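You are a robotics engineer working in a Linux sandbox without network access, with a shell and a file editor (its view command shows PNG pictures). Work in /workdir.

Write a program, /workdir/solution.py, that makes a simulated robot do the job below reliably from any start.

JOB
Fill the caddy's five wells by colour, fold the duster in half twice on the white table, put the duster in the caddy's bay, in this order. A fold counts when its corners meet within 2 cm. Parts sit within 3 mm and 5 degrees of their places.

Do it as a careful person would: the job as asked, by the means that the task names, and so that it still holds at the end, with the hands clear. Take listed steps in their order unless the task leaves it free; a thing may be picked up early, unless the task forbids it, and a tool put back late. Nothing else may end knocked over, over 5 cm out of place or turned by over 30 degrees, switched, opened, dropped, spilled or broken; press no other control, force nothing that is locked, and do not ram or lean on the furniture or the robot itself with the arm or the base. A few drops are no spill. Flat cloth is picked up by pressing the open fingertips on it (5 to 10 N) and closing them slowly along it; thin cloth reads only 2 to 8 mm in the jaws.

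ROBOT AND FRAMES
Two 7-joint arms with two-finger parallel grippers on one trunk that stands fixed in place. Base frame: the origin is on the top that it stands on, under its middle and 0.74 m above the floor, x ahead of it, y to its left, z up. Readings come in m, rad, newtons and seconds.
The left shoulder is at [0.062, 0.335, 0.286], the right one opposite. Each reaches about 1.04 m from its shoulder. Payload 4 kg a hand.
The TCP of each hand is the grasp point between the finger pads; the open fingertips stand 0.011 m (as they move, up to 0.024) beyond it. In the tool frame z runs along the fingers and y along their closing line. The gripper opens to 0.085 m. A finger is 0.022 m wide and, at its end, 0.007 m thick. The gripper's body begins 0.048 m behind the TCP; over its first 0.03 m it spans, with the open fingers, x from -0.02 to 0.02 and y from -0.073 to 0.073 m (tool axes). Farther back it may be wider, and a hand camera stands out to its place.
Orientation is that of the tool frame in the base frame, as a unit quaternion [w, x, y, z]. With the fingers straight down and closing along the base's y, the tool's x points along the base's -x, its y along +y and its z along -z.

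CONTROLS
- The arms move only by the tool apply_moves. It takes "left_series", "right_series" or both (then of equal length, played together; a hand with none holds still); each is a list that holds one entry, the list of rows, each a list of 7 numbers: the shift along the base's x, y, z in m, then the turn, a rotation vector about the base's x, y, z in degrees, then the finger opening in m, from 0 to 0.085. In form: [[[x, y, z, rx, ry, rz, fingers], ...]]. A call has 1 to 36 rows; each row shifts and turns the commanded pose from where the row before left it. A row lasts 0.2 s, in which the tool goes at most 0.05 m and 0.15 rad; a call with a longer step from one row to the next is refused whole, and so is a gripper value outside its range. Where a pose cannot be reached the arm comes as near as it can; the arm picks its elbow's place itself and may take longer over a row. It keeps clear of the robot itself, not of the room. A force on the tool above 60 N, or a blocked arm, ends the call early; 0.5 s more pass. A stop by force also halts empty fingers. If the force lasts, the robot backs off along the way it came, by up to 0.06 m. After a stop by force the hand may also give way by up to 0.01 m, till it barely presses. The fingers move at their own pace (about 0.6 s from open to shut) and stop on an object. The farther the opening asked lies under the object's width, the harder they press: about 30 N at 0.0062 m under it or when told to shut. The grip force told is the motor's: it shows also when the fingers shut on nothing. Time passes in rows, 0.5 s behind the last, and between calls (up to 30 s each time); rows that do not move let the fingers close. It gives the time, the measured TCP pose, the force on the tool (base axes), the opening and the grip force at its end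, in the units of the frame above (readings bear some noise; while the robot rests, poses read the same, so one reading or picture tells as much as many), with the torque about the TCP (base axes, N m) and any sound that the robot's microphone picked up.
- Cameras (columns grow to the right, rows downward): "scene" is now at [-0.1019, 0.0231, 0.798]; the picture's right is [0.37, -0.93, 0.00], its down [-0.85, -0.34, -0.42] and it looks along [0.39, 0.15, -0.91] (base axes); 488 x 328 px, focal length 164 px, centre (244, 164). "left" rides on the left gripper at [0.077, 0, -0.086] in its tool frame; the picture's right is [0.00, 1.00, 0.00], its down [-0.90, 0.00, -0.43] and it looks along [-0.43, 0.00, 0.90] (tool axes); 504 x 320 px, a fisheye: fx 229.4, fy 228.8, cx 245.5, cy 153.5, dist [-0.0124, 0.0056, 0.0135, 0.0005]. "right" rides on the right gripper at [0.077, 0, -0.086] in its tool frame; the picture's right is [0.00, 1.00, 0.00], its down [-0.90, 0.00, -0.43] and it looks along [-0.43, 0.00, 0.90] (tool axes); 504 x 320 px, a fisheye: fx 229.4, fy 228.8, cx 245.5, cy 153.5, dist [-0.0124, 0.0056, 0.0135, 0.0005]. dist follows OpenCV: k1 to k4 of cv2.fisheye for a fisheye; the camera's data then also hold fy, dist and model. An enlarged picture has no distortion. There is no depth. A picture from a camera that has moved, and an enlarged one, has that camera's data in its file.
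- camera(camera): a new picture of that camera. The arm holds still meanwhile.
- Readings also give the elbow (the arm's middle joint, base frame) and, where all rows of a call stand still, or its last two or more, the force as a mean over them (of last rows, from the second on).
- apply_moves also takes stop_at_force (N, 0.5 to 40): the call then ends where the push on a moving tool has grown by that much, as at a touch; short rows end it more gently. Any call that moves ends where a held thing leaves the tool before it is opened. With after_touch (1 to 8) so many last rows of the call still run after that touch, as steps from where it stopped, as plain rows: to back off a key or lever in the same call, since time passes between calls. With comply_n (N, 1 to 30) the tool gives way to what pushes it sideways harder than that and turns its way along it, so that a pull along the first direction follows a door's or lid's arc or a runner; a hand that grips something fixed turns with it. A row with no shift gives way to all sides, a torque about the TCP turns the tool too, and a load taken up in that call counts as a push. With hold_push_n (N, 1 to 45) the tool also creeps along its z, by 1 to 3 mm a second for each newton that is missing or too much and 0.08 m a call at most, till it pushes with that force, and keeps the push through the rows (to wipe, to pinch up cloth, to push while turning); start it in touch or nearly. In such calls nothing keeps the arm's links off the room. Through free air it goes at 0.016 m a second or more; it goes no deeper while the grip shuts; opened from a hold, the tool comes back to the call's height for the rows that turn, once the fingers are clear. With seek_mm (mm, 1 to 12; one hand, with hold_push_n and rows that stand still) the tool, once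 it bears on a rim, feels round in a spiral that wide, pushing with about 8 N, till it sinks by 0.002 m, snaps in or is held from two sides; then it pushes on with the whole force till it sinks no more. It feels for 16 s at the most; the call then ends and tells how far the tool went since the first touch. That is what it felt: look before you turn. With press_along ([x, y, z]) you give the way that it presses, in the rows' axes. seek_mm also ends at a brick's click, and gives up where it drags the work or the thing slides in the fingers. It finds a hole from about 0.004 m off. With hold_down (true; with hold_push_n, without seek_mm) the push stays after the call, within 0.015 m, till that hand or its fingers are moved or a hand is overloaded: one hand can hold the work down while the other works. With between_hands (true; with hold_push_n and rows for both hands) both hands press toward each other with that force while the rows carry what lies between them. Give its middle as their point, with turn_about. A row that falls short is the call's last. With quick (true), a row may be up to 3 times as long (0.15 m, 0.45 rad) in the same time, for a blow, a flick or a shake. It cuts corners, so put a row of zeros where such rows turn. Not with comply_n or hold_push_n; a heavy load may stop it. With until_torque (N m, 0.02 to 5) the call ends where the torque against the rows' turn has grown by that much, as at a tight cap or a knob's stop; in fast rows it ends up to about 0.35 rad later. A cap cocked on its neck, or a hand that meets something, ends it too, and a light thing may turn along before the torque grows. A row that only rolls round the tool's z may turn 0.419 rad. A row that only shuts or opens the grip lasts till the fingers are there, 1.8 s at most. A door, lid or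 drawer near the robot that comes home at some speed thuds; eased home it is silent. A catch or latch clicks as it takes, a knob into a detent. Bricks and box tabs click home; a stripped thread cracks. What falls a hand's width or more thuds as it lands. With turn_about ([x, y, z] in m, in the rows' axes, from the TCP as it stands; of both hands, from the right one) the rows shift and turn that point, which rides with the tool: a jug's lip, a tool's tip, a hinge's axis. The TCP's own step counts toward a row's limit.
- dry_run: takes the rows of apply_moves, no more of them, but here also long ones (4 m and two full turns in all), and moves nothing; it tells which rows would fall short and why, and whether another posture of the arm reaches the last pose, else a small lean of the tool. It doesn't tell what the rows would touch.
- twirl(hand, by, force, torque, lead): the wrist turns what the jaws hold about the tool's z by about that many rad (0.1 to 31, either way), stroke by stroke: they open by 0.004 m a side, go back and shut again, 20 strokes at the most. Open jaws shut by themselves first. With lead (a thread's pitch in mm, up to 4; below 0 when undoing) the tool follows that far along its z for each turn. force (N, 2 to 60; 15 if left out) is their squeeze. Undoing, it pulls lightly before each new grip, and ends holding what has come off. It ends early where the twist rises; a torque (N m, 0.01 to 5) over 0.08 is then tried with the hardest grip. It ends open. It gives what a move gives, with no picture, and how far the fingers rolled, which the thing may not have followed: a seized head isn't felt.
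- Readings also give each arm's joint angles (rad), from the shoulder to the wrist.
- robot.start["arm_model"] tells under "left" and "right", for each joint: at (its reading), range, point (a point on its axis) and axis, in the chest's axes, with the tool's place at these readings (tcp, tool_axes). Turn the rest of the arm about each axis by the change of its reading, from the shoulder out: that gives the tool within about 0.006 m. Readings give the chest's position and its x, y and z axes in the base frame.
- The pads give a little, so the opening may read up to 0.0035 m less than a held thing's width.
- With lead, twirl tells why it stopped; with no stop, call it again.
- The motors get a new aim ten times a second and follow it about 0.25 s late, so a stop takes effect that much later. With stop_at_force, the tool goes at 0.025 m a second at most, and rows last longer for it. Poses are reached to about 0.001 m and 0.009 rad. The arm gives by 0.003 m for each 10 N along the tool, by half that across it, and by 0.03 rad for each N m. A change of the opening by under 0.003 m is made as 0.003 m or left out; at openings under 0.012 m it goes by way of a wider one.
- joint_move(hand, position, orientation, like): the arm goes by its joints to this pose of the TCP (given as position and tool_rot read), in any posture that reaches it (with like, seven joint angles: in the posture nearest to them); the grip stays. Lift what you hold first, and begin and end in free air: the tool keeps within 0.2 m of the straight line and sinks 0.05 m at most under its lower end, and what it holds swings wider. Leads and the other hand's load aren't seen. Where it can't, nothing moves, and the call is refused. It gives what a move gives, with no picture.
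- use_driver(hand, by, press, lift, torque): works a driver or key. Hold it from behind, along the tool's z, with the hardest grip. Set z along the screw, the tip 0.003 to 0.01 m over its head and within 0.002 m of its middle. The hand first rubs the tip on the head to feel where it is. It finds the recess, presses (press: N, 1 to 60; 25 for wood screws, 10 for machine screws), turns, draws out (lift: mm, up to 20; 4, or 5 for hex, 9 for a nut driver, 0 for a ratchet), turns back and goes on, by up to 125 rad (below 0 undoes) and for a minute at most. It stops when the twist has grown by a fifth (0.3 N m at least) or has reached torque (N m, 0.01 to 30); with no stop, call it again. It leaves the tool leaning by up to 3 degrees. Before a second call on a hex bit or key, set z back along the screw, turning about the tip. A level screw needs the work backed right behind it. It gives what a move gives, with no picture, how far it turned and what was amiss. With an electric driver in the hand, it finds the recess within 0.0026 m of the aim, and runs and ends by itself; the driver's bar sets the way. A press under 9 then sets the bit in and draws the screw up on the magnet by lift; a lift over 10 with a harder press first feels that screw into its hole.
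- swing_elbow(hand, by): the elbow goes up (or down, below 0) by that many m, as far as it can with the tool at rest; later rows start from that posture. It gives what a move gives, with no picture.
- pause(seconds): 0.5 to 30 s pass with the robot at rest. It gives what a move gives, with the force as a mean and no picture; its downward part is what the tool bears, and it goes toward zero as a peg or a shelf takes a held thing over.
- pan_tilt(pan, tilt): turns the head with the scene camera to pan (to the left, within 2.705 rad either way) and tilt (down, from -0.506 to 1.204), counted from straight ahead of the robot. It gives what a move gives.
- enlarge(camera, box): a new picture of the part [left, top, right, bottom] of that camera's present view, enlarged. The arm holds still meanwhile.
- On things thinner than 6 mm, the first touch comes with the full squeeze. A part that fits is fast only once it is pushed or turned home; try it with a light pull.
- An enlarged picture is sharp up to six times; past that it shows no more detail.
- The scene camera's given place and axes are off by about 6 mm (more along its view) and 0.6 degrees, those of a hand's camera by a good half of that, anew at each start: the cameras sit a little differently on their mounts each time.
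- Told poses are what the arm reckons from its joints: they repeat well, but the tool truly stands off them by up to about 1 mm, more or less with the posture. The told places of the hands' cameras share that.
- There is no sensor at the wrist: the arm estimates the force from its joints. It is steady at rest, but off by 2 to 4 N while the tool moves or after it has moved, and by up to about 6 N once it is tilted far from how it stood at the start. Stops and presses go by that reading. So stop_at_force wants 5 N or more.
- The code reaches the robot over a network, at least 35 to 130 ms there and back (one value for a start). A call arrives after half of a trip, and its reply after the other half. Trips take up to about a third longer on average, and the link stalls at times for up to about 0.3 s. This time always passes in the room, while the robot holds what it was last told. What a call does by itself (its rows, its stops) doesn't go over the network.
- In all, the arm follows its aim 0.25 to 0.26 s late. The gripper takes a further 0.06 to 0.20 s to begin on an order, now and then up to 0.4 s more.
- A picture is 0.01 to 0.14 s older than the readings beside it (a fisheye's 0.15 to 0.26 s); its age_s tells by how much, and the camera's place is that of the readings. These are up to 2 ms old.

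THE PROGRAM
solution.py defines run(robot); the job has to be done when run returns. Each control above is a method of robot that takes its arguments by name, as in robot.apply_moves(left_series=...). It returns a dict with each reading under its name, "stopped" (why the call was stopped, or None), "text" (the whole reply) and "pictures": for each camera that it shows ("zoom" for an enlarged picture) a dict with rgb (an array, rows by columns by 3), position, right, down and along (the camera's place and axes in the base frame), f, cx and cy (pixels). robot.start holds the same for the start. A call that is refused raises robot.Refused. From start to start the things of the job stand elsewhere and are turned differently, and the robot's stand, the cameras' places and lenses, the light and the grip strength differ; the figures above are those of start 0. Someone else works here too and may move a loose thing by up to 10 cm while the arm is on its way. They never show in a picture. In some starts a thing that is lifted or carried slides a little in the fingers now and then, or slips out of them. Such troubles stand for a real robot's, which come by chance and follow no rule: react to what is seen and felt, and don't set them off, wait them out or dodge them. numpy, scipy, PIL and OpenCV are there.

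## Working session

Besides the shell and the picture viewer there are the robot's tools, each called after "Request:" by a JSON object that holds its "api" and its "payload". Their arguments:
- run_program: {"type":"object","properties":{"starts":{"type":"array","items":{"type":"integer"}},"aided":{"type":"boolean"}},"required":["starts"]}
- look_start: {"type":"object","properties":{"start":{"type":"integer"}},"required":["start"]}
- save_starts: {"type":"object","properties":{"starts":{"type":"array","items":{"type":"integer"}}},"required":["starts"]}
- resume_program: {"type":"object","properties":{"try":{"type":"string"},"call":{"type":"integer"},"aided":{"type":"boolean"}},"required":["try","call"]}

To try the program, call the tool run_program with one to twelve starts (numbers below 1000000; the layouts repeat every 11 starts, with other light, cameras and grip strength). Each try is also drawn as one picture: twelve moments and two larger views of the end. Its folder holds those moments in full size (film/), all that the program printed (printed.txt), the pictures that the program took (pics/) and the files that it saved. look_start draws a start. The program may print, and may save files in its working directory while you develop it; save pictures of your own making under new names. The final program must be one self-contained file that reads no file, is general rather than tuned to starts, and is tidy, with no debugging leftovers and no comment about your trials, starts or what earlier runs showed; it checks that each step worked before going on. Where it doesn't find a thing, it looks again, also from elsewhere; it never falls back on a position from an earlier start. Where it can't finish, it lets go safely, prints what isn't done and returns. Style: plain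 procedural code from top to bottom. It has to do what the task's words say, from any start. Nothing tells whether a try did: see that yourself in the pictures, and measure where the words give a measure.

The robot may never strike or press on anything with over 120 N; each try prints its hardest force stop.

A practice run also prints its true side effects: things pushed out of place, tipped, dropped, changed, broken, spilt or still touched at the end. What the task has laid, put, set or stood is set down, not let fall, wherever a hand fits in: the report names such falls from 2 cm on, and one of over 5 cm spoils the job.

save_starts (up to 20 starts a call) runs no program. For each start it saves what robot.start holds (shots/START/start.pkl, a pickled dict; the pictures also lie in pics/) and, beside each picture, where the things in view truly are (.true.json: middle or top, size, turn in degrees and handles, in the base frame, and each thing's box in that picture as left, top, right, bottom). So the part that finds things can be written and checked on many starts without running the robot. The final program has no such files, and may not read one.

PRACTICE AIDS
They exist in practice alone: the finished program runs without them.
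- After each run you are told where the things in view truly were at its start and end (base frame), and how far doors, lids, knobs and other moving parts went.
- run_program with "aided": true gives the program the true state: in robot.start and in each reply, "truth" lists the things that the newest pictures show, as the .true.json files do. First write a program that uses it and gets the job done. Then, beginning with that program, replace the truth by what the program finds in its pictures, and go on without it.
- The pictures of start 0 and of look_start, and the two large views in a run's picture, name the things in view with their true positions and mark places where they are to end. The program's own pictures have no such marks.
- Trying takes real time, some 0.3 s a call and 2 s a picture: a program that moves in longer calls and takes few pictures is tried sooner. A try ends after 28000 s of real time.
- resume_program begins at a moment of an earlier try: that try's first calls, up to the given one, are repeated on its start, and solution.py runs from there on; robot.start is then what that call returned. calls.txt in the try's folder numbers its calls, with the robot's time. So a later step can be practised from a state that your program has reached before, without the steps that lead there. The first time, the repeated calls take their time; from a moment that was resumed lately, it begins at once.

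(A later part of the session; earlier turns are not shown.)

```bash
cd /workdir && cat src/c_see.py src/d_table.py
```

```text
# ---------------------------------------------------------------- cameras and colours

HUES = {"purple": 262, "yellow": 49, "green": 130, "red": 0, "blue": 220, "orange": 25}
HUE_SPREAD = {"purple": 22, "yellow": 12, "green": 35, "red": 12, "blue": 18, "orange": 14}


def camera_pose(pic):
    """Place and axes (rows: right, down, along) of a picture's camera, with its mount's correction."""
    axes = np.array([pic["right"], pic["down"], pic["along"]], float)
    fix = S["mount"][pic["camera"]]
    return pic["position"] + fix[:3] @ axes, Rotation.from_rotvec(fix[3:]).as_matrix() @ axes


def bend(pic, theta):
    k = pic["dist"]
    t2 = theta * theta
    return theta * (1 + t2 * (k[0] + t2 * (k[1] + t2 * (k[2] + t2 * k[3]))))


def project(pic, points):
    """Pixels (column, row) of points given in the base frame."""
    place, axes = pic["pose"]
    c = (np.asarray(points, float) - place) @ axes.T
    if pic.get("model") == "fisheye":
        r = np.hypot(c[..., 0], c[..., 1]) + 1e-12
        scale = bend(pic, np.minimum(np.arctan2(r, c[..., 2]), 1.5)) / r
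    else:
        scale = 1 / np.maximum(c[..., 2], 1e-6)
    return c[..., :2] * scale[..., None] * [pic["f"], pic.get("fy", pic["f"])] + pic["middle"]


def rays(pic, pixels):
    """Unit directions in the base frame of the lines of sight through pixels."""
    m = (np.asarray(pixels, float) - pic["middle"]) / [pic["f"], pic.get("fy", pic["f"])]
    r = np.linalg.norm(m, axis=-1) + 1e-12
    theta = np.arctan(r)
    if pic.get("model") == "fisheye":
        theta = r.copy()
        for _ in range(6):
            theta = theta * r / bend(pic, theta)
    d = np.concatenate([m * (np.sin(theta) / r)[..., None], np.cos(theta)[..., None]], axis=-1)
    return d @ pic["pose"][1]


def on_level(pic, pixels, z):
    """Where the lines of sight through pixels meet the level z."""
    d, place = rays(pic, pixels), pic["pose"][0]
    return place + d * ((z - place[2]) / np.minimum(d[..., 2], -1e-3))[..., None]


def sample(image, pixels, outside=0.0):
    return ndimage.map_coordinates(image, [pixels[..., 1], pixels[..., 0]], order=1, cval=outside)


def prepare(pic, camera):
    """Adds to a picture its corrected pose and its white-balanced hue, saturation and value."""
    pic = dict(pic, camera=camera, middle=np.array([pic["cx"], pic["cy"]]) - 0.5)
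    pic["pose"] = camera_pose(pic)
    rgb = cv2.GaussianBlur(pic["rgb"].astype(np.float32), (0, 0), 0.6) + 1
    top = rgb.max(2)
    pale = 1 - rgb.min(2) / top < 0.25
    if camera not in S["white"] and pale.sum() > 500:
        white = np.median(rgb[pale & (top >= np.percentile(top[pale], 60))], axis=0)
        S["white"][camera] = white / white.mean()
    pic["balanced"] = (rgb / S["white"].get(camera, 1.0) / 255).astype(np.float32)
    pic["hsv"] = cv2.cvtColor(pic["balanced"], cv2.COLOR_RGB2HSV)
    return pic


def colour_map(pic, colour):
    """How much each pixel is of the colour, from 0 to 1."""
    if colour not in pic:
        h, s, v = np.moveaxis(pic["hsv"], 2, 0)
        near = np.clip(2.5 * (1.2 - np.abs(wrap(h - HUES[colour])) / HUE_SPREAD[colour]), 0, 1)
        pale = {"orange": 0.42, "yellow": 0.3, "green": 0.1}.get(colour, 0.17)
        dark = 0.14 if colour == "yellow" else 0.06
        pic[colour] = near * np.clip((s - pale) / 0.17, 0, 1) * np.clip((v - dark) / 0.06, 0, 1)
    return pic[colour]


def look(camera, points=None):
    """A new picture; with points, an enlarged one of the part of the view that holds them."""
    if points is None:
        return prepare(S["robot"].camera(camera=camera)["pictures"][camera], camera)
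    lens = S["lens"][camera]
    place, axes = camera_pose(lens)
    if camera != "scene":
        turn = measured_axes(camera) @ lens["tool"].T
        place, axes = S["now"][camera + "_position"] + turn @ (place - lens["tcp"]), axes @ turn.T
    pixels = project(dict(lens, pose=(place, axes)), np.reshape(points, (-1, 3)))
    size = np.array(lens["rgb"].shape[1::-1])
    low, high = np.clip(pixels.min(0), 0, size - 40), np.clip(pixels.max(0), 40, size)
    middle, half = (low + high) / 2, np.maximum(high - low, 40) / 2
    box = np.concatenate([np.maximum(middle - half, 0), np.minimum(middle + half, size)])
    reply = S["robot"].enlarge(camera=camera, box=[int(round(edge)) for edge in box])
    return prepare(reply["pictures"]["zoom"], camera)


def around(xy, reach, low=0.0, high=0.0):
    """Points on the rims of an upright cylinder."""
    ring = np.asarray(xy)[:2] + reach * toward(np.arange(0, 360, 15)).T
    return np.array([at(p, z) for z in (low, high) for p in ring])


def from_above(pic, image, places, z=0.0, outside=0.0):
    """What image shows at places (an array of x, y) on the level z."""
    points = np.concatenate([places, np.full(places.shape[:-1] + (1,), z)], axis=-1)
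    return sample(image, project(pic, points), outside)


def square(middle, reach, cell):
    steps = np.arange(-reach, reach + cell / 2, cell)
    return np.dstack(np.meshgrid(middle[0] + steps, middle[1] + steps, indexing="ij"))


def climb(score, start, steps):
    """The parameters near start at which score is highest."""
    start, steps = np.asarray(start, float), np.asarray(steps, float)
    simplex = np.vstack([np.zeros(len(start)), np.eye(len(start))])
    best = optimize.minimize(lambda u: -score(start + u * steps), simplex[0], method="Nelder-Mead",
                             options={"initial_simplex": simplex, "xatol": 0.02, "fatol": 1e-3})
    return start + best.x * steps, -best.fun


def calibrate(camera, sightings):
    """Corrects a camera's mount from sightings (picture, pixel, key, z, place or None)."""
    keys = sorted({key for _, _, key, _, place in sightings if place is None})
    first = [next(on_level(p, pixel, z)[:2] for p, pixel, k, z, _ in sightings if k == key) for key in keys]
    prior = np.array([0.006] * 3 + [0.01] * 3) * (1.0 if camera == "scene" else 0.6)

    def misses(u):
        S["mount"][camera] = u[:6]
        out = [u[:6] / prior]
        for pic, pixel, key, z, place in sightings:
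            pic["pose"] = camera_pose(pic)
            place = u[6:].reshape(-1, 2)[keys.index(key)] if place is None else place
            out.append((on_level(pic, pixel, z)[:2] - place) / 0.0007)
        return np.concatenate(out)

    start = np.concatenate([S["mount"][camera]] + first)
    best = optimize.least_squares(misses, start, loss="soft_l1" if keys else "cauchy", f_scale=3.0, x_scale=0.001).x
    misses(best)
    return dict(zip(keys, best[6:].reshape(-1, 2)))


def view(hand, target, away, slant, turns):
    """Brings the hand's camera to look at target, slant off the vertical, from the first turn that fits."""
    outward = heading(np.asarray(target[:2]) - S["shoulder"][hand][:2])
    for turn in turns:
        pose = make_pose((0, 0), 0, outward + turn, slant - 18.0)
        eye = target + away * at(toward(pose[3]) * np.sin(np.radians(slant)), np.cos(np.radians(slant)))
        pose[:3] = eye - axes_of(pose) @ [0.077, 0, -0.086]
        pose = wound(hand, pose)
        if fits(hand, pose, obstacles(), gap=0.02):
            park(other(hand))
            if travel(hand, pose):
                rest()
                return True
    return False


# ---------------------------------------------------------------- the table and what stands on it

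LEAFLET = (0.42, 0.134, 0.265)  # the length of its sloping face, how far back the top edge is, and how high


def obstacles(but=None, duster=True):
    """What the tools have to keep clear of, as rows (x, y, radius, height)."""
    rows = [S["tall"], S["heap"]] if duster else [S["tall"]]
    if S["wells"]:
        rows.append(bay_walls())
    for part in PARTS:
        colour = part["colour"]
        if colour in S["wells"]:
            top = WELL_FLOOR + part["height"] if colour in S["filled"] else WELL_TOP
            rows.append([[*S["wells"][colour], part["radius"] + 0.005, top]])
        if colour in S["loose"] and colour != but:
            foot, axis = S["loose"][colour]
            top = part["height"] if axis[2] > 0.7 else 2 * part["radius"]
            rows.append([[*(foot + axis * part["height"] * t)[:2], part["radius"], top] for t in (0, 0.5, 1)])
    return np.vstack(rows)


def robot_feet():
    """Where the post and the arms stand on the table, as rows (x, y, radius)."""
    return np.array([[0.01, 0, 0.055]] + [[*shoulder[:2], 0.07] for shoulder in S["shoulder"].values()])


def note_heap(pic):
    """Notes where the duster lies, as a thing to keep clear of."""
    cells = MAP[::2, ::2]
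    seen = from_above(pic, colour_map(pic, "orange"), cells, 0.025) > 0.5
    places = cells[seen & (cells[..., 0] > -0.1) & (cells[..., 0] < 0.55) & (np.abs(cells[..., 1]) < 0.45)]
    S["heap"] = np.column_stack([places, np.full(len(places), 0.012), np.full(len(places), 0.075)])


def on_leaflet(stands, spots):
    """Points of the leaflet's face for its stands (x, y, heading); spots are (across, up), 0 to 1 on the face."""
    stands = np.atleast_2d(stands)
    front = toward(stands[:, 2]).T[:, None]
    across, up = spots[:, :1] - 0.5, spots[:, 1:]
    flat = stands[:, None, :2] + front * LEAFLET[1] * (0.5 - up) + front[..., ::-1] * [-1, 1] * LEAFLET[0] * across
    return np.concatenate([flat, np.broadcast_to(LEAFLET[2] * up, flat.shape[:2] + (1,))], axis=2)


def find_leaflet(pic, value):
    """Where the leaflet stands (x, y, the heading of its face), by its print and then by its outline."""
    paper = ndimage.grey_closing(value, 9)
    plain = ndimage.minimum_filter(pic["hsv"][..., 1], 9) < 0.13
    printed = (paper - value > 0.1 * paper) & (paper > 0.78) & plain & (ndimage.maximum_filter(colour_map(pic, "orange"), 7) < 0.3)
    dense = np.clip(ndimage.uniform_filter(printed.astype(float), 11) / 0.15, 0, 1)
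    inside = np.array(list(itertools.product(np.linspace(0.06, 0.94, 7), np.linspace(0.1, 0.9, 4))))
    rim = np.array([spot for t in np.linspace(0.04, 0.96, 16) for spot in ((t, 0), (t, 1), (0, t), (1, t))])
    outward = ((rim == 1) * 1.0 - (rim == 0)) / [LEAFLET[0], LEAFLET[2]]

    def shown(image, stands, spots):
        return sample(image, project(pic, on_leaflet(stands, spots)))

    def edges(stand):
        steps = [shown(value, stand, rim + outward * d) for d in (-0.004, 0.004)]
        return np.sqrt(np.minimum(np.abs(steps[0] - steps[1]), 0.25)).mean()

    stands = np.array([(x, y, turn + 180 * (x > 0.2)) for x in np.arange(-0.25, 0.56, 0.02)
                       for y in np.arange(-0.7, 0.71, 0.03) for turn in range(-56, 57, 8)])
    scores = shown(dense, stands, inside).mean(1) - shown(dense, stands, (rim + 0.04 * outward)[::5]).mean(1)
    rough = stands[np.argmax(scores)]
    near = rough + list(itertools.product(np.arange(-0.03, 0.031, 0.006), np.arange(-0.04, 0.041, 0.008), range(-8, 9, 2)))
    stand, clear = climb(edges, max(near, key=edges), [0.003, 0.004, 1])
    trace("leaflet", rough, scores.max(), stand, clear)
    return stand if scores.max() > 0.35 else None


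def open_edge(pic, inland, nearest, farthest, band):
    """Where, in the middle of the band, the table ends when coming from the heading inland, between those distances."""
    steps, way = np.arange(nearest, farthest, 0.001), toward(inland)
    places = -steps[:, None, None] * way + np.linspace(*band, 25)[:, None] * np.abs(left_of(way))
    value = np.log(from_above(pic, pic["hsv"][..., 2] * (1 - pic["hsv"][..., 1]), places, outside=np.nan) + 0.05)
    fall = np.clip(np.nan_to_num(value[:-12] - value[12:]), -0.5, 0.5).mean(1)
    return places[np.argmax(ndimage.gaussian_filter1d(fall, 3)) + 6].mean(0)


def survey_table(pic):
    """Finds the table's far edge, a wall behind it if there is one, and the standing leaflet."""
    pic["pose"] = camera_pose(pic)
    note_heap(pic)
    places = np.dstack(np.meshgrid(np.arange(0.1, 0.85, 0.0025), np.arange(-0.25, 0.25, 0.0025), indexing="ij"))
    x = places[..., 0]
    saturation, value = (from_above(pic, pic["hsv"][..., k], places) for k in (1, 2))
    white = np.median(value[(x < 0.35) & (saturation < 0.15)])
    duster = (from_above(pic, colour_map(pic, "orange"), places) > 0.3) & (x < 0.4)
    top = ((saturation < 0.15) & (value > 0.7 * white) | duster).mean(1)
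    S["edge"] = x[np.argmax((top < 0.4) & (x[:, 0] > 0.3)), 0] - 0.005

    board = ndimage.grey_closing(value, 9)
    wall = (board - value > 0.13 * board)[(x > S["edge"] + 0.1) & (value > 0)].mean() > 0.03
    rows = [[S["edge"] + 0.015, y, 0.015, 1.0] for y in np.arange(-0.9, 0.9, 0.02)] if wall else []
    S["wall"], S["leaflet"] = wall, find_leaflet(pic, pic["hsv"][..., 2] / white)
    if S["leaflet"] is not None:
        spots = np.array(list(itertools.product(np.linspace(0, 1, 22), np.linspace(-0.04, 1, 14))))
        spots = np.vstack([spots, [(t, up) for t in np.linspace(0, 1, 22) for up in (1.2, 1.4)]])
        rows += [[x, y, 0.006, min(z + 0.02, 0.275)] for x, y, z in on_leaflet(S["leaflet"], spots)[0]]
    S["tall"] = np.reshape(rows, (-1, 4))
    trace("table", S["edge"], wall)


def find_open_edges(pic, sightings):
    """Notes the table's open edges, as a place and the heading inland: the far one, if no wall stands there, and the far hand's.

    That hand's camera measures its edge too, which adds to the sightings by which the head's camera is corrected.
    """
    hand, inland, band = other(S["near"]), 90 if S["near"] == "left" else -90, (0.27, S["edge"] - 0.02)
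    pic["pose"] = camera_pose(pic)
    side = open_edge(pic, inland, 0.36, 0.6, band)
    if view(hand, at(side + 0.02 * toward(inland), 0), 0.38, 10, (0, 30, -30, 60, -60)):
        exact = open_edge(look(hand), inland, abs(side[1]) - 0.03, abs(side[1]) + 0.03, band)
        trace("side", side, exact)
        calibrate("scene", sightings + [(pic, project(pic, at(side, 0)), "edge", 0.0, exact)] * 4)
        side = exact
        trace("mount", S["mount"]["scene"], open_edge(pic, inland, 0.36, 0.6, band))
    park(hand)
    survey_table(pic)
    S["edges"] = [(np.array([S["edge"] - 0.22, side[1]]), inland)]
    if not S["wall"]:
        S["edges"].insert(0, (open_edge(pic, 180, S["edge"] - 0.04, S["edge"] + 0.04, (-0.3, 0.3)), 180))
    trace("edges", S["edges"])


def beyond_edges(points):
    return np.max([(spot - points[..., :2]) @ toward(inland) for spot, inland in S["edges"]], axis=0)


def drop_risk(poses, load):
    """What a slip on this way would cost: falls from high up, near an edge or onto other things."""
    xy = poses[:, :2]
    things = obstacles()
    things = np.vstack([things[things[:, 3] < 0.5, :3], robot_feet() + [0, 0, 0.06]])
    beside = (np.linalg.norm(xy[:, None] - things[:, :2], axis=2) - things[:, 2]).min(1)
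    brink = 0 if S["wall"] else np.clip((xy[:, 0] - S["edge"] + 0.14) / 0.1, 0, 2) ** 2
    fall = poses[:, 2] - load
    return np.sum(fall * 25 + np.clip(1 - beside / 0.06, 0, 1) * 3 + brink * (2 + fall * 60))
```

```bash
cd /workdir && cat src/g_duster.py
```

```text
# ---------------------------------------------------------------- seeing the duster

SIDE = 0.309
FINE = 0.001
PACE = 0.002  # from one point of a stretch of hem to the next


def duster_patch(pic, places, z):
    """Which of the places belong to the largest orange patch on the table."""
    orange = (from_above(pic, colour_map(pic, "orange"), places, z) > 0.5) & (places[..., 0] < S["edge"] + (0.01 if S["wall"] else 0.1))
    labels, count = ndimage.label(orange)
    if not count:
        return orange
    return ndimage.binary_fill_holes(labels == 1 + np.argmax(np.bincount(labels[orange])[1:]))


def map_duster(pic, spots, z):
    """What the picture shows round the spots, seen from above: places, the duster's patch and its shade."""
    low, high = spots.min(0) - 0.04, spots.max(0) + 0.04
    places = np.dstack(np.meshgrid(np.arange(low[0], high[0], FINE), np.arange(low[1], high[1], FINE), indexing="ij"))
    shade = np.log(from_above(pic, pic["balanced"][..., 1], places, z, 1.0) + 0.02).astype(np.float32)
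    seen = {"pic": pic, "places": places, "patch": duster_patch(pic, places, z), "shade": shade}
    return dict(seen, corners=find_corners(seen))


def see_duster(z=0.002):
    """Maps the duster with the head's camera, or with a hand's where that can't see it."""
    for hand, place in [("scene", None)] + [(h, (0.2, y)) for y in (0, 0.3, -0.3) for h in HANDS]:
        if hand == "scene" or view(hand, at(place, 0), 0.45, 10, (0, 40, -40)):
            wide = look(hand, [[x, y, 0] for x in (-0.15, 0.65) for y in (-0.6, 0.6)] if hand == "scene" else None)
            spots = MAP[duster_patch(wide, MAP, z)]
            if len(spots) > 50:
                close = look(hand, [around(spot, 0.03, z, z) for spot in spots[::5]])
                return map_duster(close, spots, z)
    raise Stuck("the duster was not found on the table")


def nudged(image, shift):
    """The map as seen shift (in cells) further on."""
    return cv2.warpAffine(image, np.array([[1, 0, -shift[1]], [0, 1, -shift[0]]], float), image.shape[::-1],
                          borderMode=cv2.BORDER_REPLICATE)


def along_line(image, way, first, last):
    """The map's mean from first to last cells along way."""
    steps = np.arange(first, last + 1, 2)
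    return sum(nudged(image, way * step) for step in steps) / len(steps)


def read_map(seen, image, spots):
    return ndimage.map_coordinates(image, np.moveaxis((spots - seen["places"][0, 0]) / FINE, -1, 0), order=1, mode="nearest")


def free_depth(seen, tip, inward):
    """How far in from a corner's tip the cloth lies smooth."""
    depths = np.arange(0.018, 0.08, 0.002)
    spots = tip + depths[:, None, None] * inward + np.linspace(-0.006, 0.006, 5)[:, None] * left_of(inward)
    shade = read_map(seen, ndimage.gaussian_filter(seen["shade"], 1.5), spots)
    rough = ((np.abs(shade - np.median(shade[:4])) > 0.2) | (read_map(seen, seen["patch"] * 1.0, spots) < 0.5)).any(1)
    return depths[np.argmax(rough)] if rough.any() else depths[-1]


def find_corners(seen):
    """The duster's corners that show, where two dark hems end at a right angle, the clearest first."""
    shade, patch = ndimage.gaussian_filter(seen["shade"], 0.8), seen["patch"].astype(np.float32)
    turns = np.arange(0, 360, 10)
    arms = np.zeros((2, len(turns)) + patch.shape, np.float32)
    for k, turn in enumerate(turns):
        way = toward(turn)
        across = left_of(way) * 5.5
        inner, outer = nudged(shade, across) - shade, nudged(shade, -across) - shade
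        hem = np.clip(np.minimum(np.minimum(inner, outer + 0.08), 0.95 - inner) / 0.28, 0, 1) * patch * nudged(patch, across)
        for side, sign in enumerate((1, -1)):
            beyond = along_line(hem, sign * way, -15, -7)
            arms[side, (k + side * 18) % 36] = along_line(hem, sign * way, 7, 25) - 0.5 * beyond
    scores = np.array([np.minimum(arms[0], np.roll(arms[1], -spread, axis=0)) - 0.04 * abs(spread - 9) for spread in (8, 9, 10)])
    best = scores.max((0, 1))
    corners = []
    for i, j in np.argwhere((best == ndimage.maximum_filter(best, 21)) & (best > 0.45)):
        spread, k = np.unravel_index(np.argmax(scores[:, :, i, j]), scores.shape[:2])
        inward = toward(turns[k] + 40 + 5 * spread)
        tip = seen["places"][i, j] - 0.0035 * inward
        outside = np.round([i, j] + 11 * toward(heading(inward) + np.array([-110, 110, 180])).T).astype(int)
        bare = 1 - patch[tuple(np.clip(outside, 0, np.array(patch.shape) - 1).T)].mean()
        if all(np.linalg.norm(tip - corner["tip"]) > 0.01 for corner in corners):
            corners.append({"tip": tip, "inward": inward, "clear": best[i, j], "bare": bare, "depth": free_depth(seen, tip, inward)})
    return sorted(corners, key=lambda corner: -corner["clear"])


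def outline_of(seen):
    """The points of the duster's outline, the way into the cloth at each, and which lie on the dark hem."""
    contours, _ = cv2.findContours(seen["patch"].astype(np.uint8), cv2.RETR_EXTERNAL, cv2.CHAIN_APPROX_NONE)
    outline = seen["places"][0, 0] + max(contours, key=len)[:, 0, ::-1] * FINE
    inward = toward(heading((np.roll(outline, -8, axis=0) - np.roll(outline, 8, axis=0)).T) + 90).T
    shades = [read_map(seen, seen["shade"], outline + depth * inward) for depth in (0.002, 0.01)]
    return outline, inward, ndimage.median_filter(shades[1] - shades[0], 9, mode="wrap") > 0.22


def hem_runs(seen):
    """The unbroken stretches of hem on the duster's outline, anticlockwise: points, ways along, and how far in it lies smooth."""
    outline = ndimage.gaussian_filter1d(outline_of(seen)[0], 2, axis=0, mode="wrap")
    length = np.append(0, np.cumsum(np.linalg.norm(np.diff(outline, axis=0), axis=1)))
    points = np.array([np.interp(np.arange(0, length[-1], PACE), length, column) for column in outline.T]).T
    ways = toward(heading((np.roll(points, -3, axis=0) - np.roll(points, 3, axis=0)).T)).T
    spots = points + np.arange(72)[:, None, None] * FINE * left_of(ways.T).T
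    shade = read_map(seen, ndimage.gaussian_filter(seen["shade"], 0.6), spots)
    step = (shade[5:11] - shade[1:7] - np.abs(shade[9:15] - shade[5:11])).max(0)
    crossed = np.median(np.abs(np.roll(shade, 1, axis=1) - np.roll(shade, -1, axis=1))[8:16], axis=0) > 0.14
    bent = np.sum(np.roll(ways, 7, axis=0) * np.roll(ways, -7, axis=0), axis=1) < 0.62
    good = ndimage.median_filter(step > 0.17, 11, mode="wrap") & ~crossed & ~bent
    rough = (np.abs(shade[12:] - shade[9:-3]) > 0.16) | (read_map(seen, seen["patch"] * 1.0, spots[12:]) < 0.5)
    free = (10 + np.where(rough.any(0), rough.argmax(0), len(rough))) * FINE
    order = np.roll(np.arange(len(good)), -np.argmin(good))
    labels, count = ndimage.label(good[order])
    runs = [order[labels == k + 1] for k in range(count)]
    return [{"points": points[run], "ways": ways[run], "free": free[run]} for run in runs if len(run) > 20]


def four_corners(seen, hemmed=False):
    """Where the sides of a four-sided patch meet, anticlockwise: the tip and the ways to the next and the last corner.

    With hemmed, only the hem counts as a side. A corner whose sides don't show is None.
    """
    outline, inward, hem = outline_of(seen)
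    box = cv2.boxPoints(cv2.minAreaRect((outline * 1000).astype(np.float32))).astype(float) / 1000
    box = box[np.argsort(heading((box - box.mean(0)).T))]
    corners = []
    for k, rough in enumerate(box):
        sides, lines = [box[k - 3] - rough, box[k - 1] - rough], []
        for side, across in (sides, sides[::-1]):
            along, off = (outline - rough) @ unit(side), (outline - rough) @ unit(across)
            near = (along > 0.025) & (along < 0.48 * np.linalg.norm(side)) & (off < 0.045) & (inward @ unit(across) > 0.9)
            points = outline[near & (hem | (not hemmed))]
            if len(points) > 0.14 * np.linalg.norm(side) / FINE:
                fit = cv2.fitLine((points * 1000).astype(np.float32), cv2.DIST_HUBER, 0, 0.01, 0.01).ravel().astype(float)
                lines.append((fit[:2] * np.sign(fit[:2] @ side), fit[2:] / 1000))
        if len(lines) < 2 or abs(lines[0][0] @ lines[1][0]) > 0.4:
            corners.append(None)
            continue
        tip = np.linalg.solve([left_of(way) for way, _ in lines], [left_of(way) @ point for way, point in lines])
        corners.append({"tip": tip, "ways": [way for way, _ in lines]})
    return corners


def judged(seen, tip, inward):
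    """The corner that belongs at tip, with how it lies: flat, rough, or hidden under the cloth."""
    near = [(np.linalg.norm(corner["tip"] - tip), corner["clear"], corner["inward"] @ inward) for corner in seen["corners"]]
    outline, _, hem = outline_of(seen)
    apart = np.linalg.norm(outline - tip, axis=1)
    if any(off < 0.012 and clear > 0.9 and square_on > 0.9 for off, clear, square_on in near):
        lies, close = "flat", outline[apart < apart.min() + 0.015]
        tip = close[np.argsort(close @ inward)[:3]].mean(0)
    elif (any(off < 0.09 and clear > 0.8 or off < 0.007 for off, clear, _ in near)
          or hem[apart < apart.min() + 0.012].mean() > 0.8):
        lies = "rough"
    else:
        lies = "hidden"
    return {"tip": tip, "inward": inward, "lies": lies}


def sheet_corners(seen):
    """The judged corners of a duster that lies nearly open, as far as their hems show."""
    corners = four_corners(seen, hemmed=True) if share_open(seen) > 0.85 else []
    return [judged(seen, corner["tip"], unit(sum(corner["ways"]))) for corner in corners if corner]


def creases_of(seen, tips):
    """The two pairs of facing edge middles, each with the way in from there, by which a flat duster can be folded."""
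    outline, middles = outline_of(seen)[0], []
    for a, b in zip(tips, np.roll(tips, -1, axis=0)):
        middle, inward = (a + b) / 2, left_of(unit(b - a))
        near = outline[np.argsort(np.linalg.norm(outline - middle, axis=1))[:20]]
        middles.append({"spot": middle + inward * np.mean((near - middle) @ inward), "inward": inward})
    return sorted(zip(middles, middles[2:]), key=lambda pair: abs(pair[0]["inward"][0]))


def slackest(corners):
    """The two corners of the open duster that lie too close to each other by the most, and by how much."""
    tips = np.array([corner["tip"] for corner in corners])
    skew = np.linalg.norm(tips[0] - tips[2]) - np.linalg.norm(tips[1] - tips[3])
    lacks = [(SIDE - side, k, k - 3) for k, side in enumerate(sides_of(tips))] + [(0.66 * skew, 1, 3), (-0.66 * skew, 0, 2)]
    lack, a, b = max(lacks)
    return [corners[a], corners[b]], lack


def sides_of(corners):
    return np.linalg.norm(np.roll(corners, -1, axis=0) - corners, axis=1)


def share_open(seen):
    return seen["patch"].sum() * (FINE / SIDE) ** 2


def unmoved(seen):
    """Whether the head's camera shows no cloth beside the place where the duster was seen."""
    if seen["pic"]["camera"] != "scene":
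        return True
    spots = seen["places"][seen["patch"]][::400]
    places = square(spots.mean(0), 0.33, 0.002)
    pic = look("scene", [around(spot, 0.07) for spot in spots])
    now, before = (from_above(p, colour_map(p, "orange"), places, 0.002) > 0.5 for p in (pic, seen["pic"]))
    value = from_above(pic, pic["hsv"][..., 2], places, 0.002)
    now &= value > 0.5 * np.median(value[before])
    new = now & ~ndimage.binary_dilation(before, iterations=2) & (places[..., 0] < S["edge"] - 0.005)
    new &= ndimage.binary_propagation(now & before, mask=now)
    trace("unmoved", new.sum(), now.sum())
    return new.sum() < 60


def folded_corners(seen, way):
    """The corners of the folded duster, anticlockwise, first the two of the side that faces way; None if it isn't four-sided."""
    corners = four_corners(seen)
    if None in corners:
        return None
    tips = np.array([corner["tip"] for corner in corners])
    return np.roll(tips, -np.argmax((tips + np.roll(tips, -1, axis=0)) @ way), axis=0)


def moved(corners, place, turn, share=1.0):
    """The corners on that share of the way on which their middle goes to place and they turn."""
    middle = corners.mean(0)
    return middle + share * (place - middle) + turned(corners - middle, share * turn)


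def refitted(seen, corners, usable):
    """The corners of the folded duster, moved to fit the usable points of its outline; None if they don't."""
    def misses(shift):
        tips = moved(corners, shift[:2], shift[2])
        return np.min([to_segment(outline, a, b) for a, b in zip(tips, np.roll(tips, 1, axis=0))], axis=0)

    outline = outline_of(seen)[0][::3]
    outline = outline[usable(outline)]
    if len(outline) < 40:
        return None
    best = optimize.least_squares(misses, [*corners.mean(0), 0], loss="soft_l1", f_scale=0.002, x_scale=[0.001, 0.001, 0.3]).x
    trace("refit", best, np.percentile(misses(best), [50, 85, 100]), moved(corners, best[:2], best[2]).round(3).tolist())
    return moved(corners, best[:2], best[2]) if np.percentile(misses(best), 85) < 0.006 else None


def found_again(seen, corners):
    """The corners of the folded duster, which may have been slid and may hang over the table's edge; None if its shape has changed."""
    return refitted(seen, moved(corners, seen["places"][seen["patch"]].mean(0), 0), lambda points: beyond_edges(points) < -0.008)


def dragged(corners, out):
    """The corners of the folded duster, which is held on the side of out, going by the part of it that still lies flat."""
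    limit = (corners @ out).min() + 0.1
    seen = map_duster(look("scene", [around(corner, 0.05) for corner in corners]), corners, 0.005)
    tips = refitted(seen, corners, lambda points: points @ out < limit) if seen["patch"].any() else None
    return corners if tips is None else tips
```

```bash
cd /workdir && cat src/h_cloth.py
```

```text
# ---------------------------------------------------------------- pinching and laying cloth

# Ways of laying hanging cloth. stops: how far before their end the hands pass, how high, and how far
# they are tipped ahead. The cloth ends from behind to ahead of the hands and half to either side.
KITE = dict(stops=((-0.37, 0.44, 0), (-0.35, 0.4, 0), (0, 0.05, 0)), behind=0.38, ahead=0.03, half=0.07, overhang=-0.06, ease=45)
SHEET = dict(stops=((-0.317, 0.337, 0), (-0.312, 0.307, 0), (-0.265, 0.27, 0), (-0.16, 0.165, 0), (-0.06, 0.072, 0), (0, 0.046, 0)),
             behind=0.272, ahead=0.038, half=0.155, overhang=0.1, ease=30)
FLAPPING = dict(SHEET, stops=((-0.325, 0.385, 0), (-0.322, 0.335, 0), (-0.26, 0.28, 0)) + SHEET["stops"][3:], behind=0.294, ahead=0.04, ease=40)
OVER_EDGE = dict(SHEET, stops=((-0.355, 0.36, 0), (-0.355, 0.19, 0), (-0.275, 0.17, 0), (-0.17, 0.1, 0), (-0.09, 0.065, 0), (0, 0.046, 0)),
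                 ease=50, inland=0.297)
STRIP = dict(stops=((-0.2, 0.2, 0), (-0.19, 0.175, 0), (-0.13, 0.145, 0), (-0.07, 0.1, 0), (-0.03, 0.05, 0), (0, 0.032, 0)),
             behind=0.15, ahead=0.01, half=0.155, overhang=0.05, ease=15)
STRIP_OVER_EDGE = dict(STRIP, stops=((-0.22, 0.2, 0), (-0.22, 0.1, 0), (-0.16, 0.075, 0), (-0.08, 0.05, 0), (0, 0.032, 0)), inland=0.185, ease=50)
EASINGS = np.array(sorted(itertools.product(range(-50, 51, 10), repeat=2), key=lambda tilt: np.hypot(*tilt)))
LEEWAY = 0.012 * toward(np.arange(0, 360, 90)).T  # how far from its planned place cloth may come to lie
RIDGE = 0.0014  # the least that the jaws read on a ridge of cloth
PINCH = 0.042  # the opening from which one layer is pinched
INSET = 0.012  # how far inside a corner's tip the outer finger is set
TIPS = 0.0225  # how far the half-shut fingertips stand beyond the TCP


def fingertips(pose):
    return pose[..., :2] + TIPS * axes_of(pose)[..., :2, 2]


def eased(hand, pose, most, count):
    """So many of the poses that the arm can take by tilting about the fingertips, the least tilted first.

    On the table the jaws stay level.
    """
    tilts = EASINGS[(np.hypot(*EASINGS.T) <= most) & ((EASINGS[:, 1] == 0) | (pose[2] > 0.045))]
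    poses = np.tile(pose, (len(tilts), 1))
    poses[:, 4:6] += tilts
    poses[:, :2] += fingertips(pose) - fingertips(poses)
    poses = poses[posture(hand, poses)[2] > 0.04][:count]
    return poses[(gap_to_robot(hand, poses) > 0.012) & (gap_to_table(poses) > 0.01)] if len(poses) else poses


def passable(paths, things):
    """Whether the hands can follow the paths, clear of things and of each other."""
    return (all(fits(hand, poses, things, 0.0, 0.005) for hand, poses in paths.items())
            and (len(paths) < 2 or gap_between(paths).min() > 0.005))


def pinch_poses(hand, spot, closing, opening, slack=0, leans=(0,)):
    """The poses in which the hand can pinch at spot, closing along that heading or slack beside it."""
    poses, things = [], obstacles(duster=False)
    for turn, off, lean in itertools.product((90, -90), sorted({-slack, 0, slack}), leans):
        pose = make_pose(spot, 0.025, closing + turn + off, lean, opening=opening)
        for pose in eased(hand, wound(hand, changed(pose, spot - fingertips(pose))), 0 if lean else 20, 5)[:1]:
            if fits(hand, np.array([pose, changed(pose, z=0.1)]), things, 0.0):
                poses.append(pose)
    return poses


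def pinch_choices(*pinches, slack=0, leans=(0,)):
    """All ways in which the hands can make the pinches (spot, closing, opening), one each."""
    choices = []
    for hands in itertools.permutations(HANDS, len(pinches)):
        poses = [pinch_poses(hand, *pinch, slack, leans) for hand, pinch in zip(hands, pinches)]
        choices += [dict(zip(hands, choice)) for choice in itertools.product(*poses)]
    return [grips for grips in choices if len(grips) < 2 or gap_between(grips).min() > 0.015]


def jaw_line(pose, closing):
    """The way along which the jaws close, taken in the sense of the heading closing."""
    way = toward(pose[3] + 90)
    return way * np.sign(way @ toward(closing))


def carried(grips, place, turn, way, tilt, ease):
    """The grips moved as one, their middle to place, turned and tipped; None if they can't get there.

    The hands tilt by up to ease where they need that to reach or to keep clear of each other.
    """
    middle = np.mean([pose[:3] for pose in grips.values()], axis=0)
    turning = tipping(way, tilt) @ Rotation.from_euler("z", turn, degrees=True).as_matrix()
    poses, strain = {}, {}
    for hand, pose in grips.items():
        new = oriented(changed(pose, (0, 0, 0, turn), opening=0.0), turning @ axes_of(pose))
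        new[:3] = place + turning @ (pose[:3] - middle)
        poses[hand] = eased(hand, new, ease, 12 * len(grips))
        strain[hand] = np.sum((poses[hand] - new)[:, 4:6] ** 2, axis=1)
        if not len(poses[hand]):
            return None
    least = {hand: poses[hand][0] for hand in grips}
    if len(grips) < 2 or gap_between(least).min() > 0.012:
        return least
    cost = np.where(gaps_crosswise(poses) > 0.012, strain["left"][:, None] + strain["right"], np.inf)
    best = np.unravel_index(np.argmin(cost), cost.shape)
    return {hand: poses[hand][best[HANDS.index(hand)]] for hand in grips} if np.isfinite(cost[best]) else None


def spanned(grips, span):
    """The grips of both hands, moved apart until their fingertips are span from each other."""
    apart = fingertips(grips["left"]) - fingertips(grips["right"])
    shift = (unit(apart) * span - apart) / 2
    return {"left": changed(grips["left"], shift), "right": changed(grips["right"], -shift)}


def in_cloths_way():
    """What the cloth has to keep clear of on the table, as rows (x, y, radius)."""
    things = obstacles(duster=False)
    return np.vstack([robot_feet(), things[:, :3] + np.outer(things[:, 3] > 0.1, [0, 0, 0.03])])


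def places_to_lay(lay, way):
    """Where the hands may end so that the cloth lies on the open table, and what each place costs."""
    things = in_cloths_way()[:, None]
    middles = np.array(list(itertools.product(np.arange(0.15, 0.5, 0.012), np.arange(-0.24, 0.25, 0.03))))
    ends = middles + way * (lay["behind"] - lay["ahead"]) / 2
    if "inland" in lay:
        brink, inland = S["edges"][0]
        ends = brink + lay["inland"] * way + np.outer(np.arange(-0.12, 0.121, 0.015), left_of(way))
        middles = ends - way * (lay["behind"] - lay["ahead"]) / 2
    along, across = (things[..., :2] - ends) @ way, np.abs((things[..., :2] - ends) @ left_of(way))
    good = np.full(len(ends), "inland" not in lay or way @ toward(inland) > 0.99)
    for behind, gap, overhang in ((lay["behind"], 0.02, -0.016), (-lay["stops"][0][0], 0.0, lay["overhang"])):
        beyond = np.maximum(np.maximum(-behind - along, along - lay["ahead"]), 0)
        good &= (np.hypot(beyond, np.maximum(across - lay["half"], 0)) - things[..., 2]).min(0) > gap
        good &= ends[:, 0] + max(way[0] * lay["ahead"], -way[0] * behind) + lay["half"] * abs(way[1]) < S["edge"] + overhang
    return ends[good], np.linalg.norm(middles[good] - [min(S["edge"] - 0.175, 0.4), 0], axis=1)


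def plan_lay(choices, leads, lay, liked):
    """Picks grips among the choices and the stops by which they lay the cloth on the table, or None.

    leads are the headings, as the cloth is held now, that may go first; liked(grips) are the best to lay along.
    """
    options = []
    for direction in range(-180, 180, 15):
        ends, costs = places_to_lay(lay, toward(direction))
        for grips, lead in itertools.product(choices, leads):
            turn = wrap(direction - lead)
            winding = max(abs(pose[3] - bearing(hand, pose)) + 2 * abs(pose[4]) for hand, pose in grips.items())
            cost = 0.0004 * abs(turn) + 0.0002 * winding + 0.002 * np.abs(wrap(direction - np.array(liked(grips)))).min()
            options += [(cost + extra, grips, turn, toward(direction), end) for end, extra in zip(ends, costs)]
    things, top, failures = obstacles(duster=False), lay["stops"][0][1], collections.Counter()
    for cost, grips, turn, way, end in sorted(options, key=lambda option: option[0]):
        if failures[id(grips), turn] > 15 or sum(failures.values()) > 1200:
            continue
        stops = []
        for back, z, tilt in lay["stops"][::-1]:
            stops.insert(0, carried(grips, at(end + back * way, z), turn, way, tilt, lay["ease"]))
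            if stops[0] is None:
                break
        else:
            middle = np.mean([pose[:3] for pose in grips.values()], axis=0)
            heights = [top] if np.linalg.norm(middle[:2] - bay_frame()[0]) < 0.15 else [min(top, 0.3), top / 2]
            lifts = (carried(grips, at(middle, max(middle[2], z)), 0, way, 0, lay["ease"]) for z in heights)
            stops.insert(0, next((lift for lift in lifts if lift), None))
            if stops[0] is not None and passable(together(grips, stops, 0.05), things):
                trace("plan", cost, turn, way.round(2), end, {hand: pose[3:6] for hand, pose in grips.items()})
                return {"grips": grips, "stops": stops, "way": way, "turn": turn, "cost": cost}
        failures[id(grips), turn] += 1
    trace("no plan", len(choices), len(options))
    return None


def holding(*hands):
    return all(S["aim"][hand][6] == 0 and width(hand) > 0.0006 for hand in hands)


def touch(grips, seen, sweeps=None):
    """Sets the fingertips on the cloth in the poses, if it still lies as seen; tells whether they stand there.

    With sweeps, the hands come down aslant, from that far before their places.
    """
    park(*(hand for hand in HANDS if hand not in grips))
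    before = {hand: changed(pose, -sweeps[hand]) for hand, pose in grips.items()} if sweeps else grips
    if not travel_together({hand: changed(pose, z=0.085) for hand, pose in before.items()}, 0.1, obstacles(duster=False)):
        return False
    if seen and not unmoved(seen):
        return False
    if sweeps:
        move_together({hand: changed(pose, z=0.05) for hand, pose in before.items()},
                      {hand: changed(pose, 0.2 * sweeps[hand], z=0.033) for hand, pose in before.items()},
                      {hand: changed(pose, z=0.029) for hand, pose in grips.items()}, step=0.008)
    come_down(grips)
    return True


def come_down(grips):
    move_together({hand: changed(pose, z=min(0.045, S["aim"][hand][2])) for hand, pose in grips.items()})
    for hand in grips:
        move(hand, changed(S["aim"][hand], z=0.005), step=0.004, stop_at_force=5)


def shut_on_cloth(grips, push, drifts=None):
    """Shuts the pressed fingers slowly along the cloth while the hands drift."""
    starts, opening = dict(S["aim"]), max(pose[6] for pose in grips.values())
    shares = [1, *np.arange(opening, 0.009, -0.0063) / opening, 0]
    for _ in range(2):
        play({hand: np.array([changed(starts[hand], drifts[hand] * (1 - share) if drifts else (), S["aim"][hand][2], pose[6] * share)
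                              for share in shares]) for hand, pose in grips.items()}, hold_push_n=push, press_along=[0, 0, -1])
        if not S["now"]["stopped"]:
            break
        shares = np.linspace(min(1, max(width(hand) for hand in grips) / opening), 0, 4)
    rest()
    trace("pinched", [(hand, round(float(measured(hand)[2]), 4), width(hand)) for hand in grips], push)


def pinch(grips, seen, push, drifts=None, sweeps=None):
    """Pinches the cloth in the poses, if it still lies as seen; tells whether the jaws hold it. Empty jaws try harder."""
    if not touch(grips, seen, sweeps):
        return False
    empty = grips
    for tries in range(3):
        if tries:
            move_together({hand: changed(S["aim"][hand], z=0.036, opening=0.012) for hand in empty},
                          {hand: changed(pose, z=0.05) for hand, pose in empty.items()})
            come_down(empty)
        shut_on_cloth(empty, push + 4 * tries, drifts)
        empty = {hand: pose for hand, pose in grips.items() if width(hand) < RIDGE}
        if not empty:
            break
    return holding(*grips)


def spread_fingers(shifts, opening, push):
    """Opens the pressed fingers on the cloth while the hands shift, and lifts them off."""
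    shares = np.append([0] * 5, np.linspace(0, 1, 17))
    play({hand: np.array([changed(S["aim"][hand], share * shift, opening=max(S["aim"][hand][6], share * opening)) for share in shares])
          for hand, shift in shifts.items()}, hold_push_n=push, press_along=[0, 0, -1])
    move_together({hand: changed(S["aim"][hand], z=0.08) for hand in shifts})


def unpinch(outs, opening, back=0.0):
    """Sets pinches down, backing off by that much, and spreads them flat: the finger on the side of out draws away."""
    move_together({hand: changed(S["aim"][hand], -back * out, z=0.032) for hand, out in outs.items()}, step=0.005)
    spread_fingers({hand: (opening / 2 + back) * out for hand, out in outs.items()}, opening, 9)


def effort(grips):
    return sum(np.abs(pose - S["aim"][hand])[:6] @ [300, 300, 0, 1, 3, 3] for hand, pose in grips.items())


def iron(seen, corners):
    """Smooths out what pinches have left in corners: pressed fingers spread along each diagonal, then across it.

    Tells whether the hands could get at the corners.
    """
    for inset, turn, shift in ((0.066, 0, 0.036), (0.036, 90, 0.0)):
        spots = [(corner["tip"] + inset * corner["inward"], heading(corner["inward"]) + turn, 0.08) for corner in corners]
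        choices = pinch_choices(*spots, slack=20)
        if not choices:
            return bool(turn)
        grips = {hand: changed(pose, opening=0.004) for hand, pose in min(choices, key=effort).items()}
        trace("iron", [corner["tip"] for corner in corners])
        if not touch(grips, None if turn else seen):
            break
        spread_fingers({hand: -shift * corner["inward"] for hand, corner in zip(grips, corners)}, 0.08, 10)
    return True


def uncurl(seen, corners):
    """Takes the curl out of corners: each is pinched along its diagonal and spread flat again.

    Tells whether the hands could get at the corners.
    """
    inset, opening = 0.009, 0.032
    spots = [(corner["tip"] + (inset + opening / 2) * corner["inward"], heading(corner["inward"]), opening) for corner in corners]
    choices = pinch_choices(*spots) or pinch_choices(*spots, slack=20)
    if not choices:
        return False
    grips = min(choices, key=effort)
    inward = {hand: jaw_line(pose, spot[1]) for (hand, pose), spot in zip(grips.items(), spots)}
    trace("uncurl", inset, [corner["tip"] for corner in corners])
    if touch(grips, seen, {hand: -0.025 * way for hand, way in inward.items()}):
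        shut_on_cloth(grips, 7, {hand: opening / 2 * way for hand, way in inward.items()})
        spread_fingers({hand: -(opening / 2 + 0.0065) * way for hand, way in inward.items()}, opening + 0.013, 7)
    return True


def stretch(seen, corners, by):
    """Draws the cloth between two corners taut: the hands press on them and move apart. Tells whether they could get at them."""
    spots = [(corner["tip"] + 0.035 * corner["inward"], heading(corner["inward"]) + 90, 0.02) for corner in corners]
    choices = pinch_choices(*spots, slack=20) or pinch_choices(*spots, slack=60)
    if not choices:
        return False
    grips, way = min(choices, key=effort), unit(corners[0]["tip"] - corners[1]["tip"])
    trace("stretch", by, [corner["tip"] for corner in corners])
    if touch(grips, seen):
        spread_fingers({hand: sign * by / 2 * way for hand, sign in zip(grips, (1, -1))}, 0.02, 6)
    return True


def treat(seen, corners, treatment):
    """Treats two of the corners at once, or else one; tells whether the hands could get at any."""
    return any(treatment(seen, list(some)) for count in (2, 1) for some in itertools.combinations(corners, count))


def slide(seen, corners, goals, suits):
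    """Slides the folded duster under pressed fingers to the nearest of the goals (place, turn, extra cost) at which its corners suit.

    Gives where its corners then ought to be, or None if there is no way.
    """
    middle, things = corners.mean(0), in_cloths_way()

    def clear(tips):
        return all((to_segment(things[:, :2], a, b) - things[:, 2]).min() > 0 for a, b in zip(tips, np.roll(tips, 1, axis=0)))

    for place, turn, _ in sorted(goals, key=lambda goal: np.linalg.norm(goal[0] - middle) + 0.001 * abs(goal[1]) + goal[2]):
        if not (all(clear(moved(corners, place, turn, share)) for share in (1, 0.8, 0.6)) and suits(moved(corners, place, turn))):
            continue
        for hand in sorted(HANDS, key=lambda hand: abs(np.linalg.norm(S["shoulder"][hand][:2] - (place + middle) / 2) - 0.42)):
            yaw = heading((place + middle) / 2 - S["shoulder"][hand][:2])
            start, end = make_pose(middle, 0.02, yaw - turn / 2, opening=0.07), make_pose(place, 0.02, yaw + turn / 2, opening=0.07)
            if passable({hand: line(start, end)}, obstacles(duster=False)):
                trace("slide", hand, middle, place, turn)
                if not touch({hand: start}, seen):
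                    return corners
                start = S["aim"][hand]
                play({hand: np.vstack([start, line(start, changed(end, z=start[2]), 0.012, 5.5)])}, hold_push_n=5, press_along=[0, 0, -1])
                move(hand, changed(S["aim"][hand], z=0.09))
                return moved(corners, place, S["aim"][hand][3] - start[3])
    return None


def follow(plan):
    """Lifts the cloth and lays it by the plan; tells whether it is still held at the end."""
    for stops, step in ((plan["stops"][:2], 0.025), (plan["stops"][2:], 0.018)):
        for _ in range(2):
            arrived = move_together(*stops, step=step)
            hindered = S["now"]["stopped"] and "left the tool" not in S["now"]["stopped"]
            rest()
            trace("laid", arrived, [width(hand) for hand in plan["grips"]], [(S["aim"][hand] - stops[-1][hand]).round(3) for hand in plan["grips"]] if not arrived else "")
            glance("laid")
            if hindered or not holding(*plan["grips"]):
                return False
            if arrived:
                break
            stops = stops[-1:]
    S["laid by"] = [pose[:2] for pose in plan["stops"][-1].values()]
    return all(np.abs(S["aim"][hand] - pose)[:3].max() < 0.03 for hand, pose in plan["stops"][-1].items())


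def let_go(*hands, opening=0.022):
    """Opens the jaws, draws the fingers off the cloth and lifts the hands."""
    play({hand: np.array([changed(S["aim"][hand], opening=max(opening, S["aim"][hand][6]))] * 3) for hand in hands})
    off = {hand: changed(S["aim"][hand], -0.045 * axes_of(S["aim"][hand])[:, 2]) for hand in hands}
    move_together(off, {hand: changed(pose, (0, 0, 0.03)) for hand, pose in off.items()})


def kite_headings(grips):
    return [90 if "left" in grips else -90]


def put_down():
    """Gets the duster out of the hands, laid on the table, and the arms out of the way."""
    rest()
    held = sorted((hand for hand in HANDS if holding(hand)), key=lambda hand: S["aim"][hand][0])
    for hand in HANDS:
        now = S["aim"][hand]
        if hand not in held[:1] and now[2] < 0.35:
            let_go(hand)
        elif hand not in held[:1]:
            grip(hand, 0.03)
    if held:
        hand = held[0]
        if S["aim"][hand][2] > 0.07:
            park(other(hand))
            plan = plan_lay([{hand: S["aim"][hand]}], range(0, 360, 45), KITE, kite_headings)
            if plan is None or not follow(plan):
                move(hand, changed(S["aim"][hand], z=0.06), stop_at_force=10)
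        let_go(hand)
    park(*HANDS)
```

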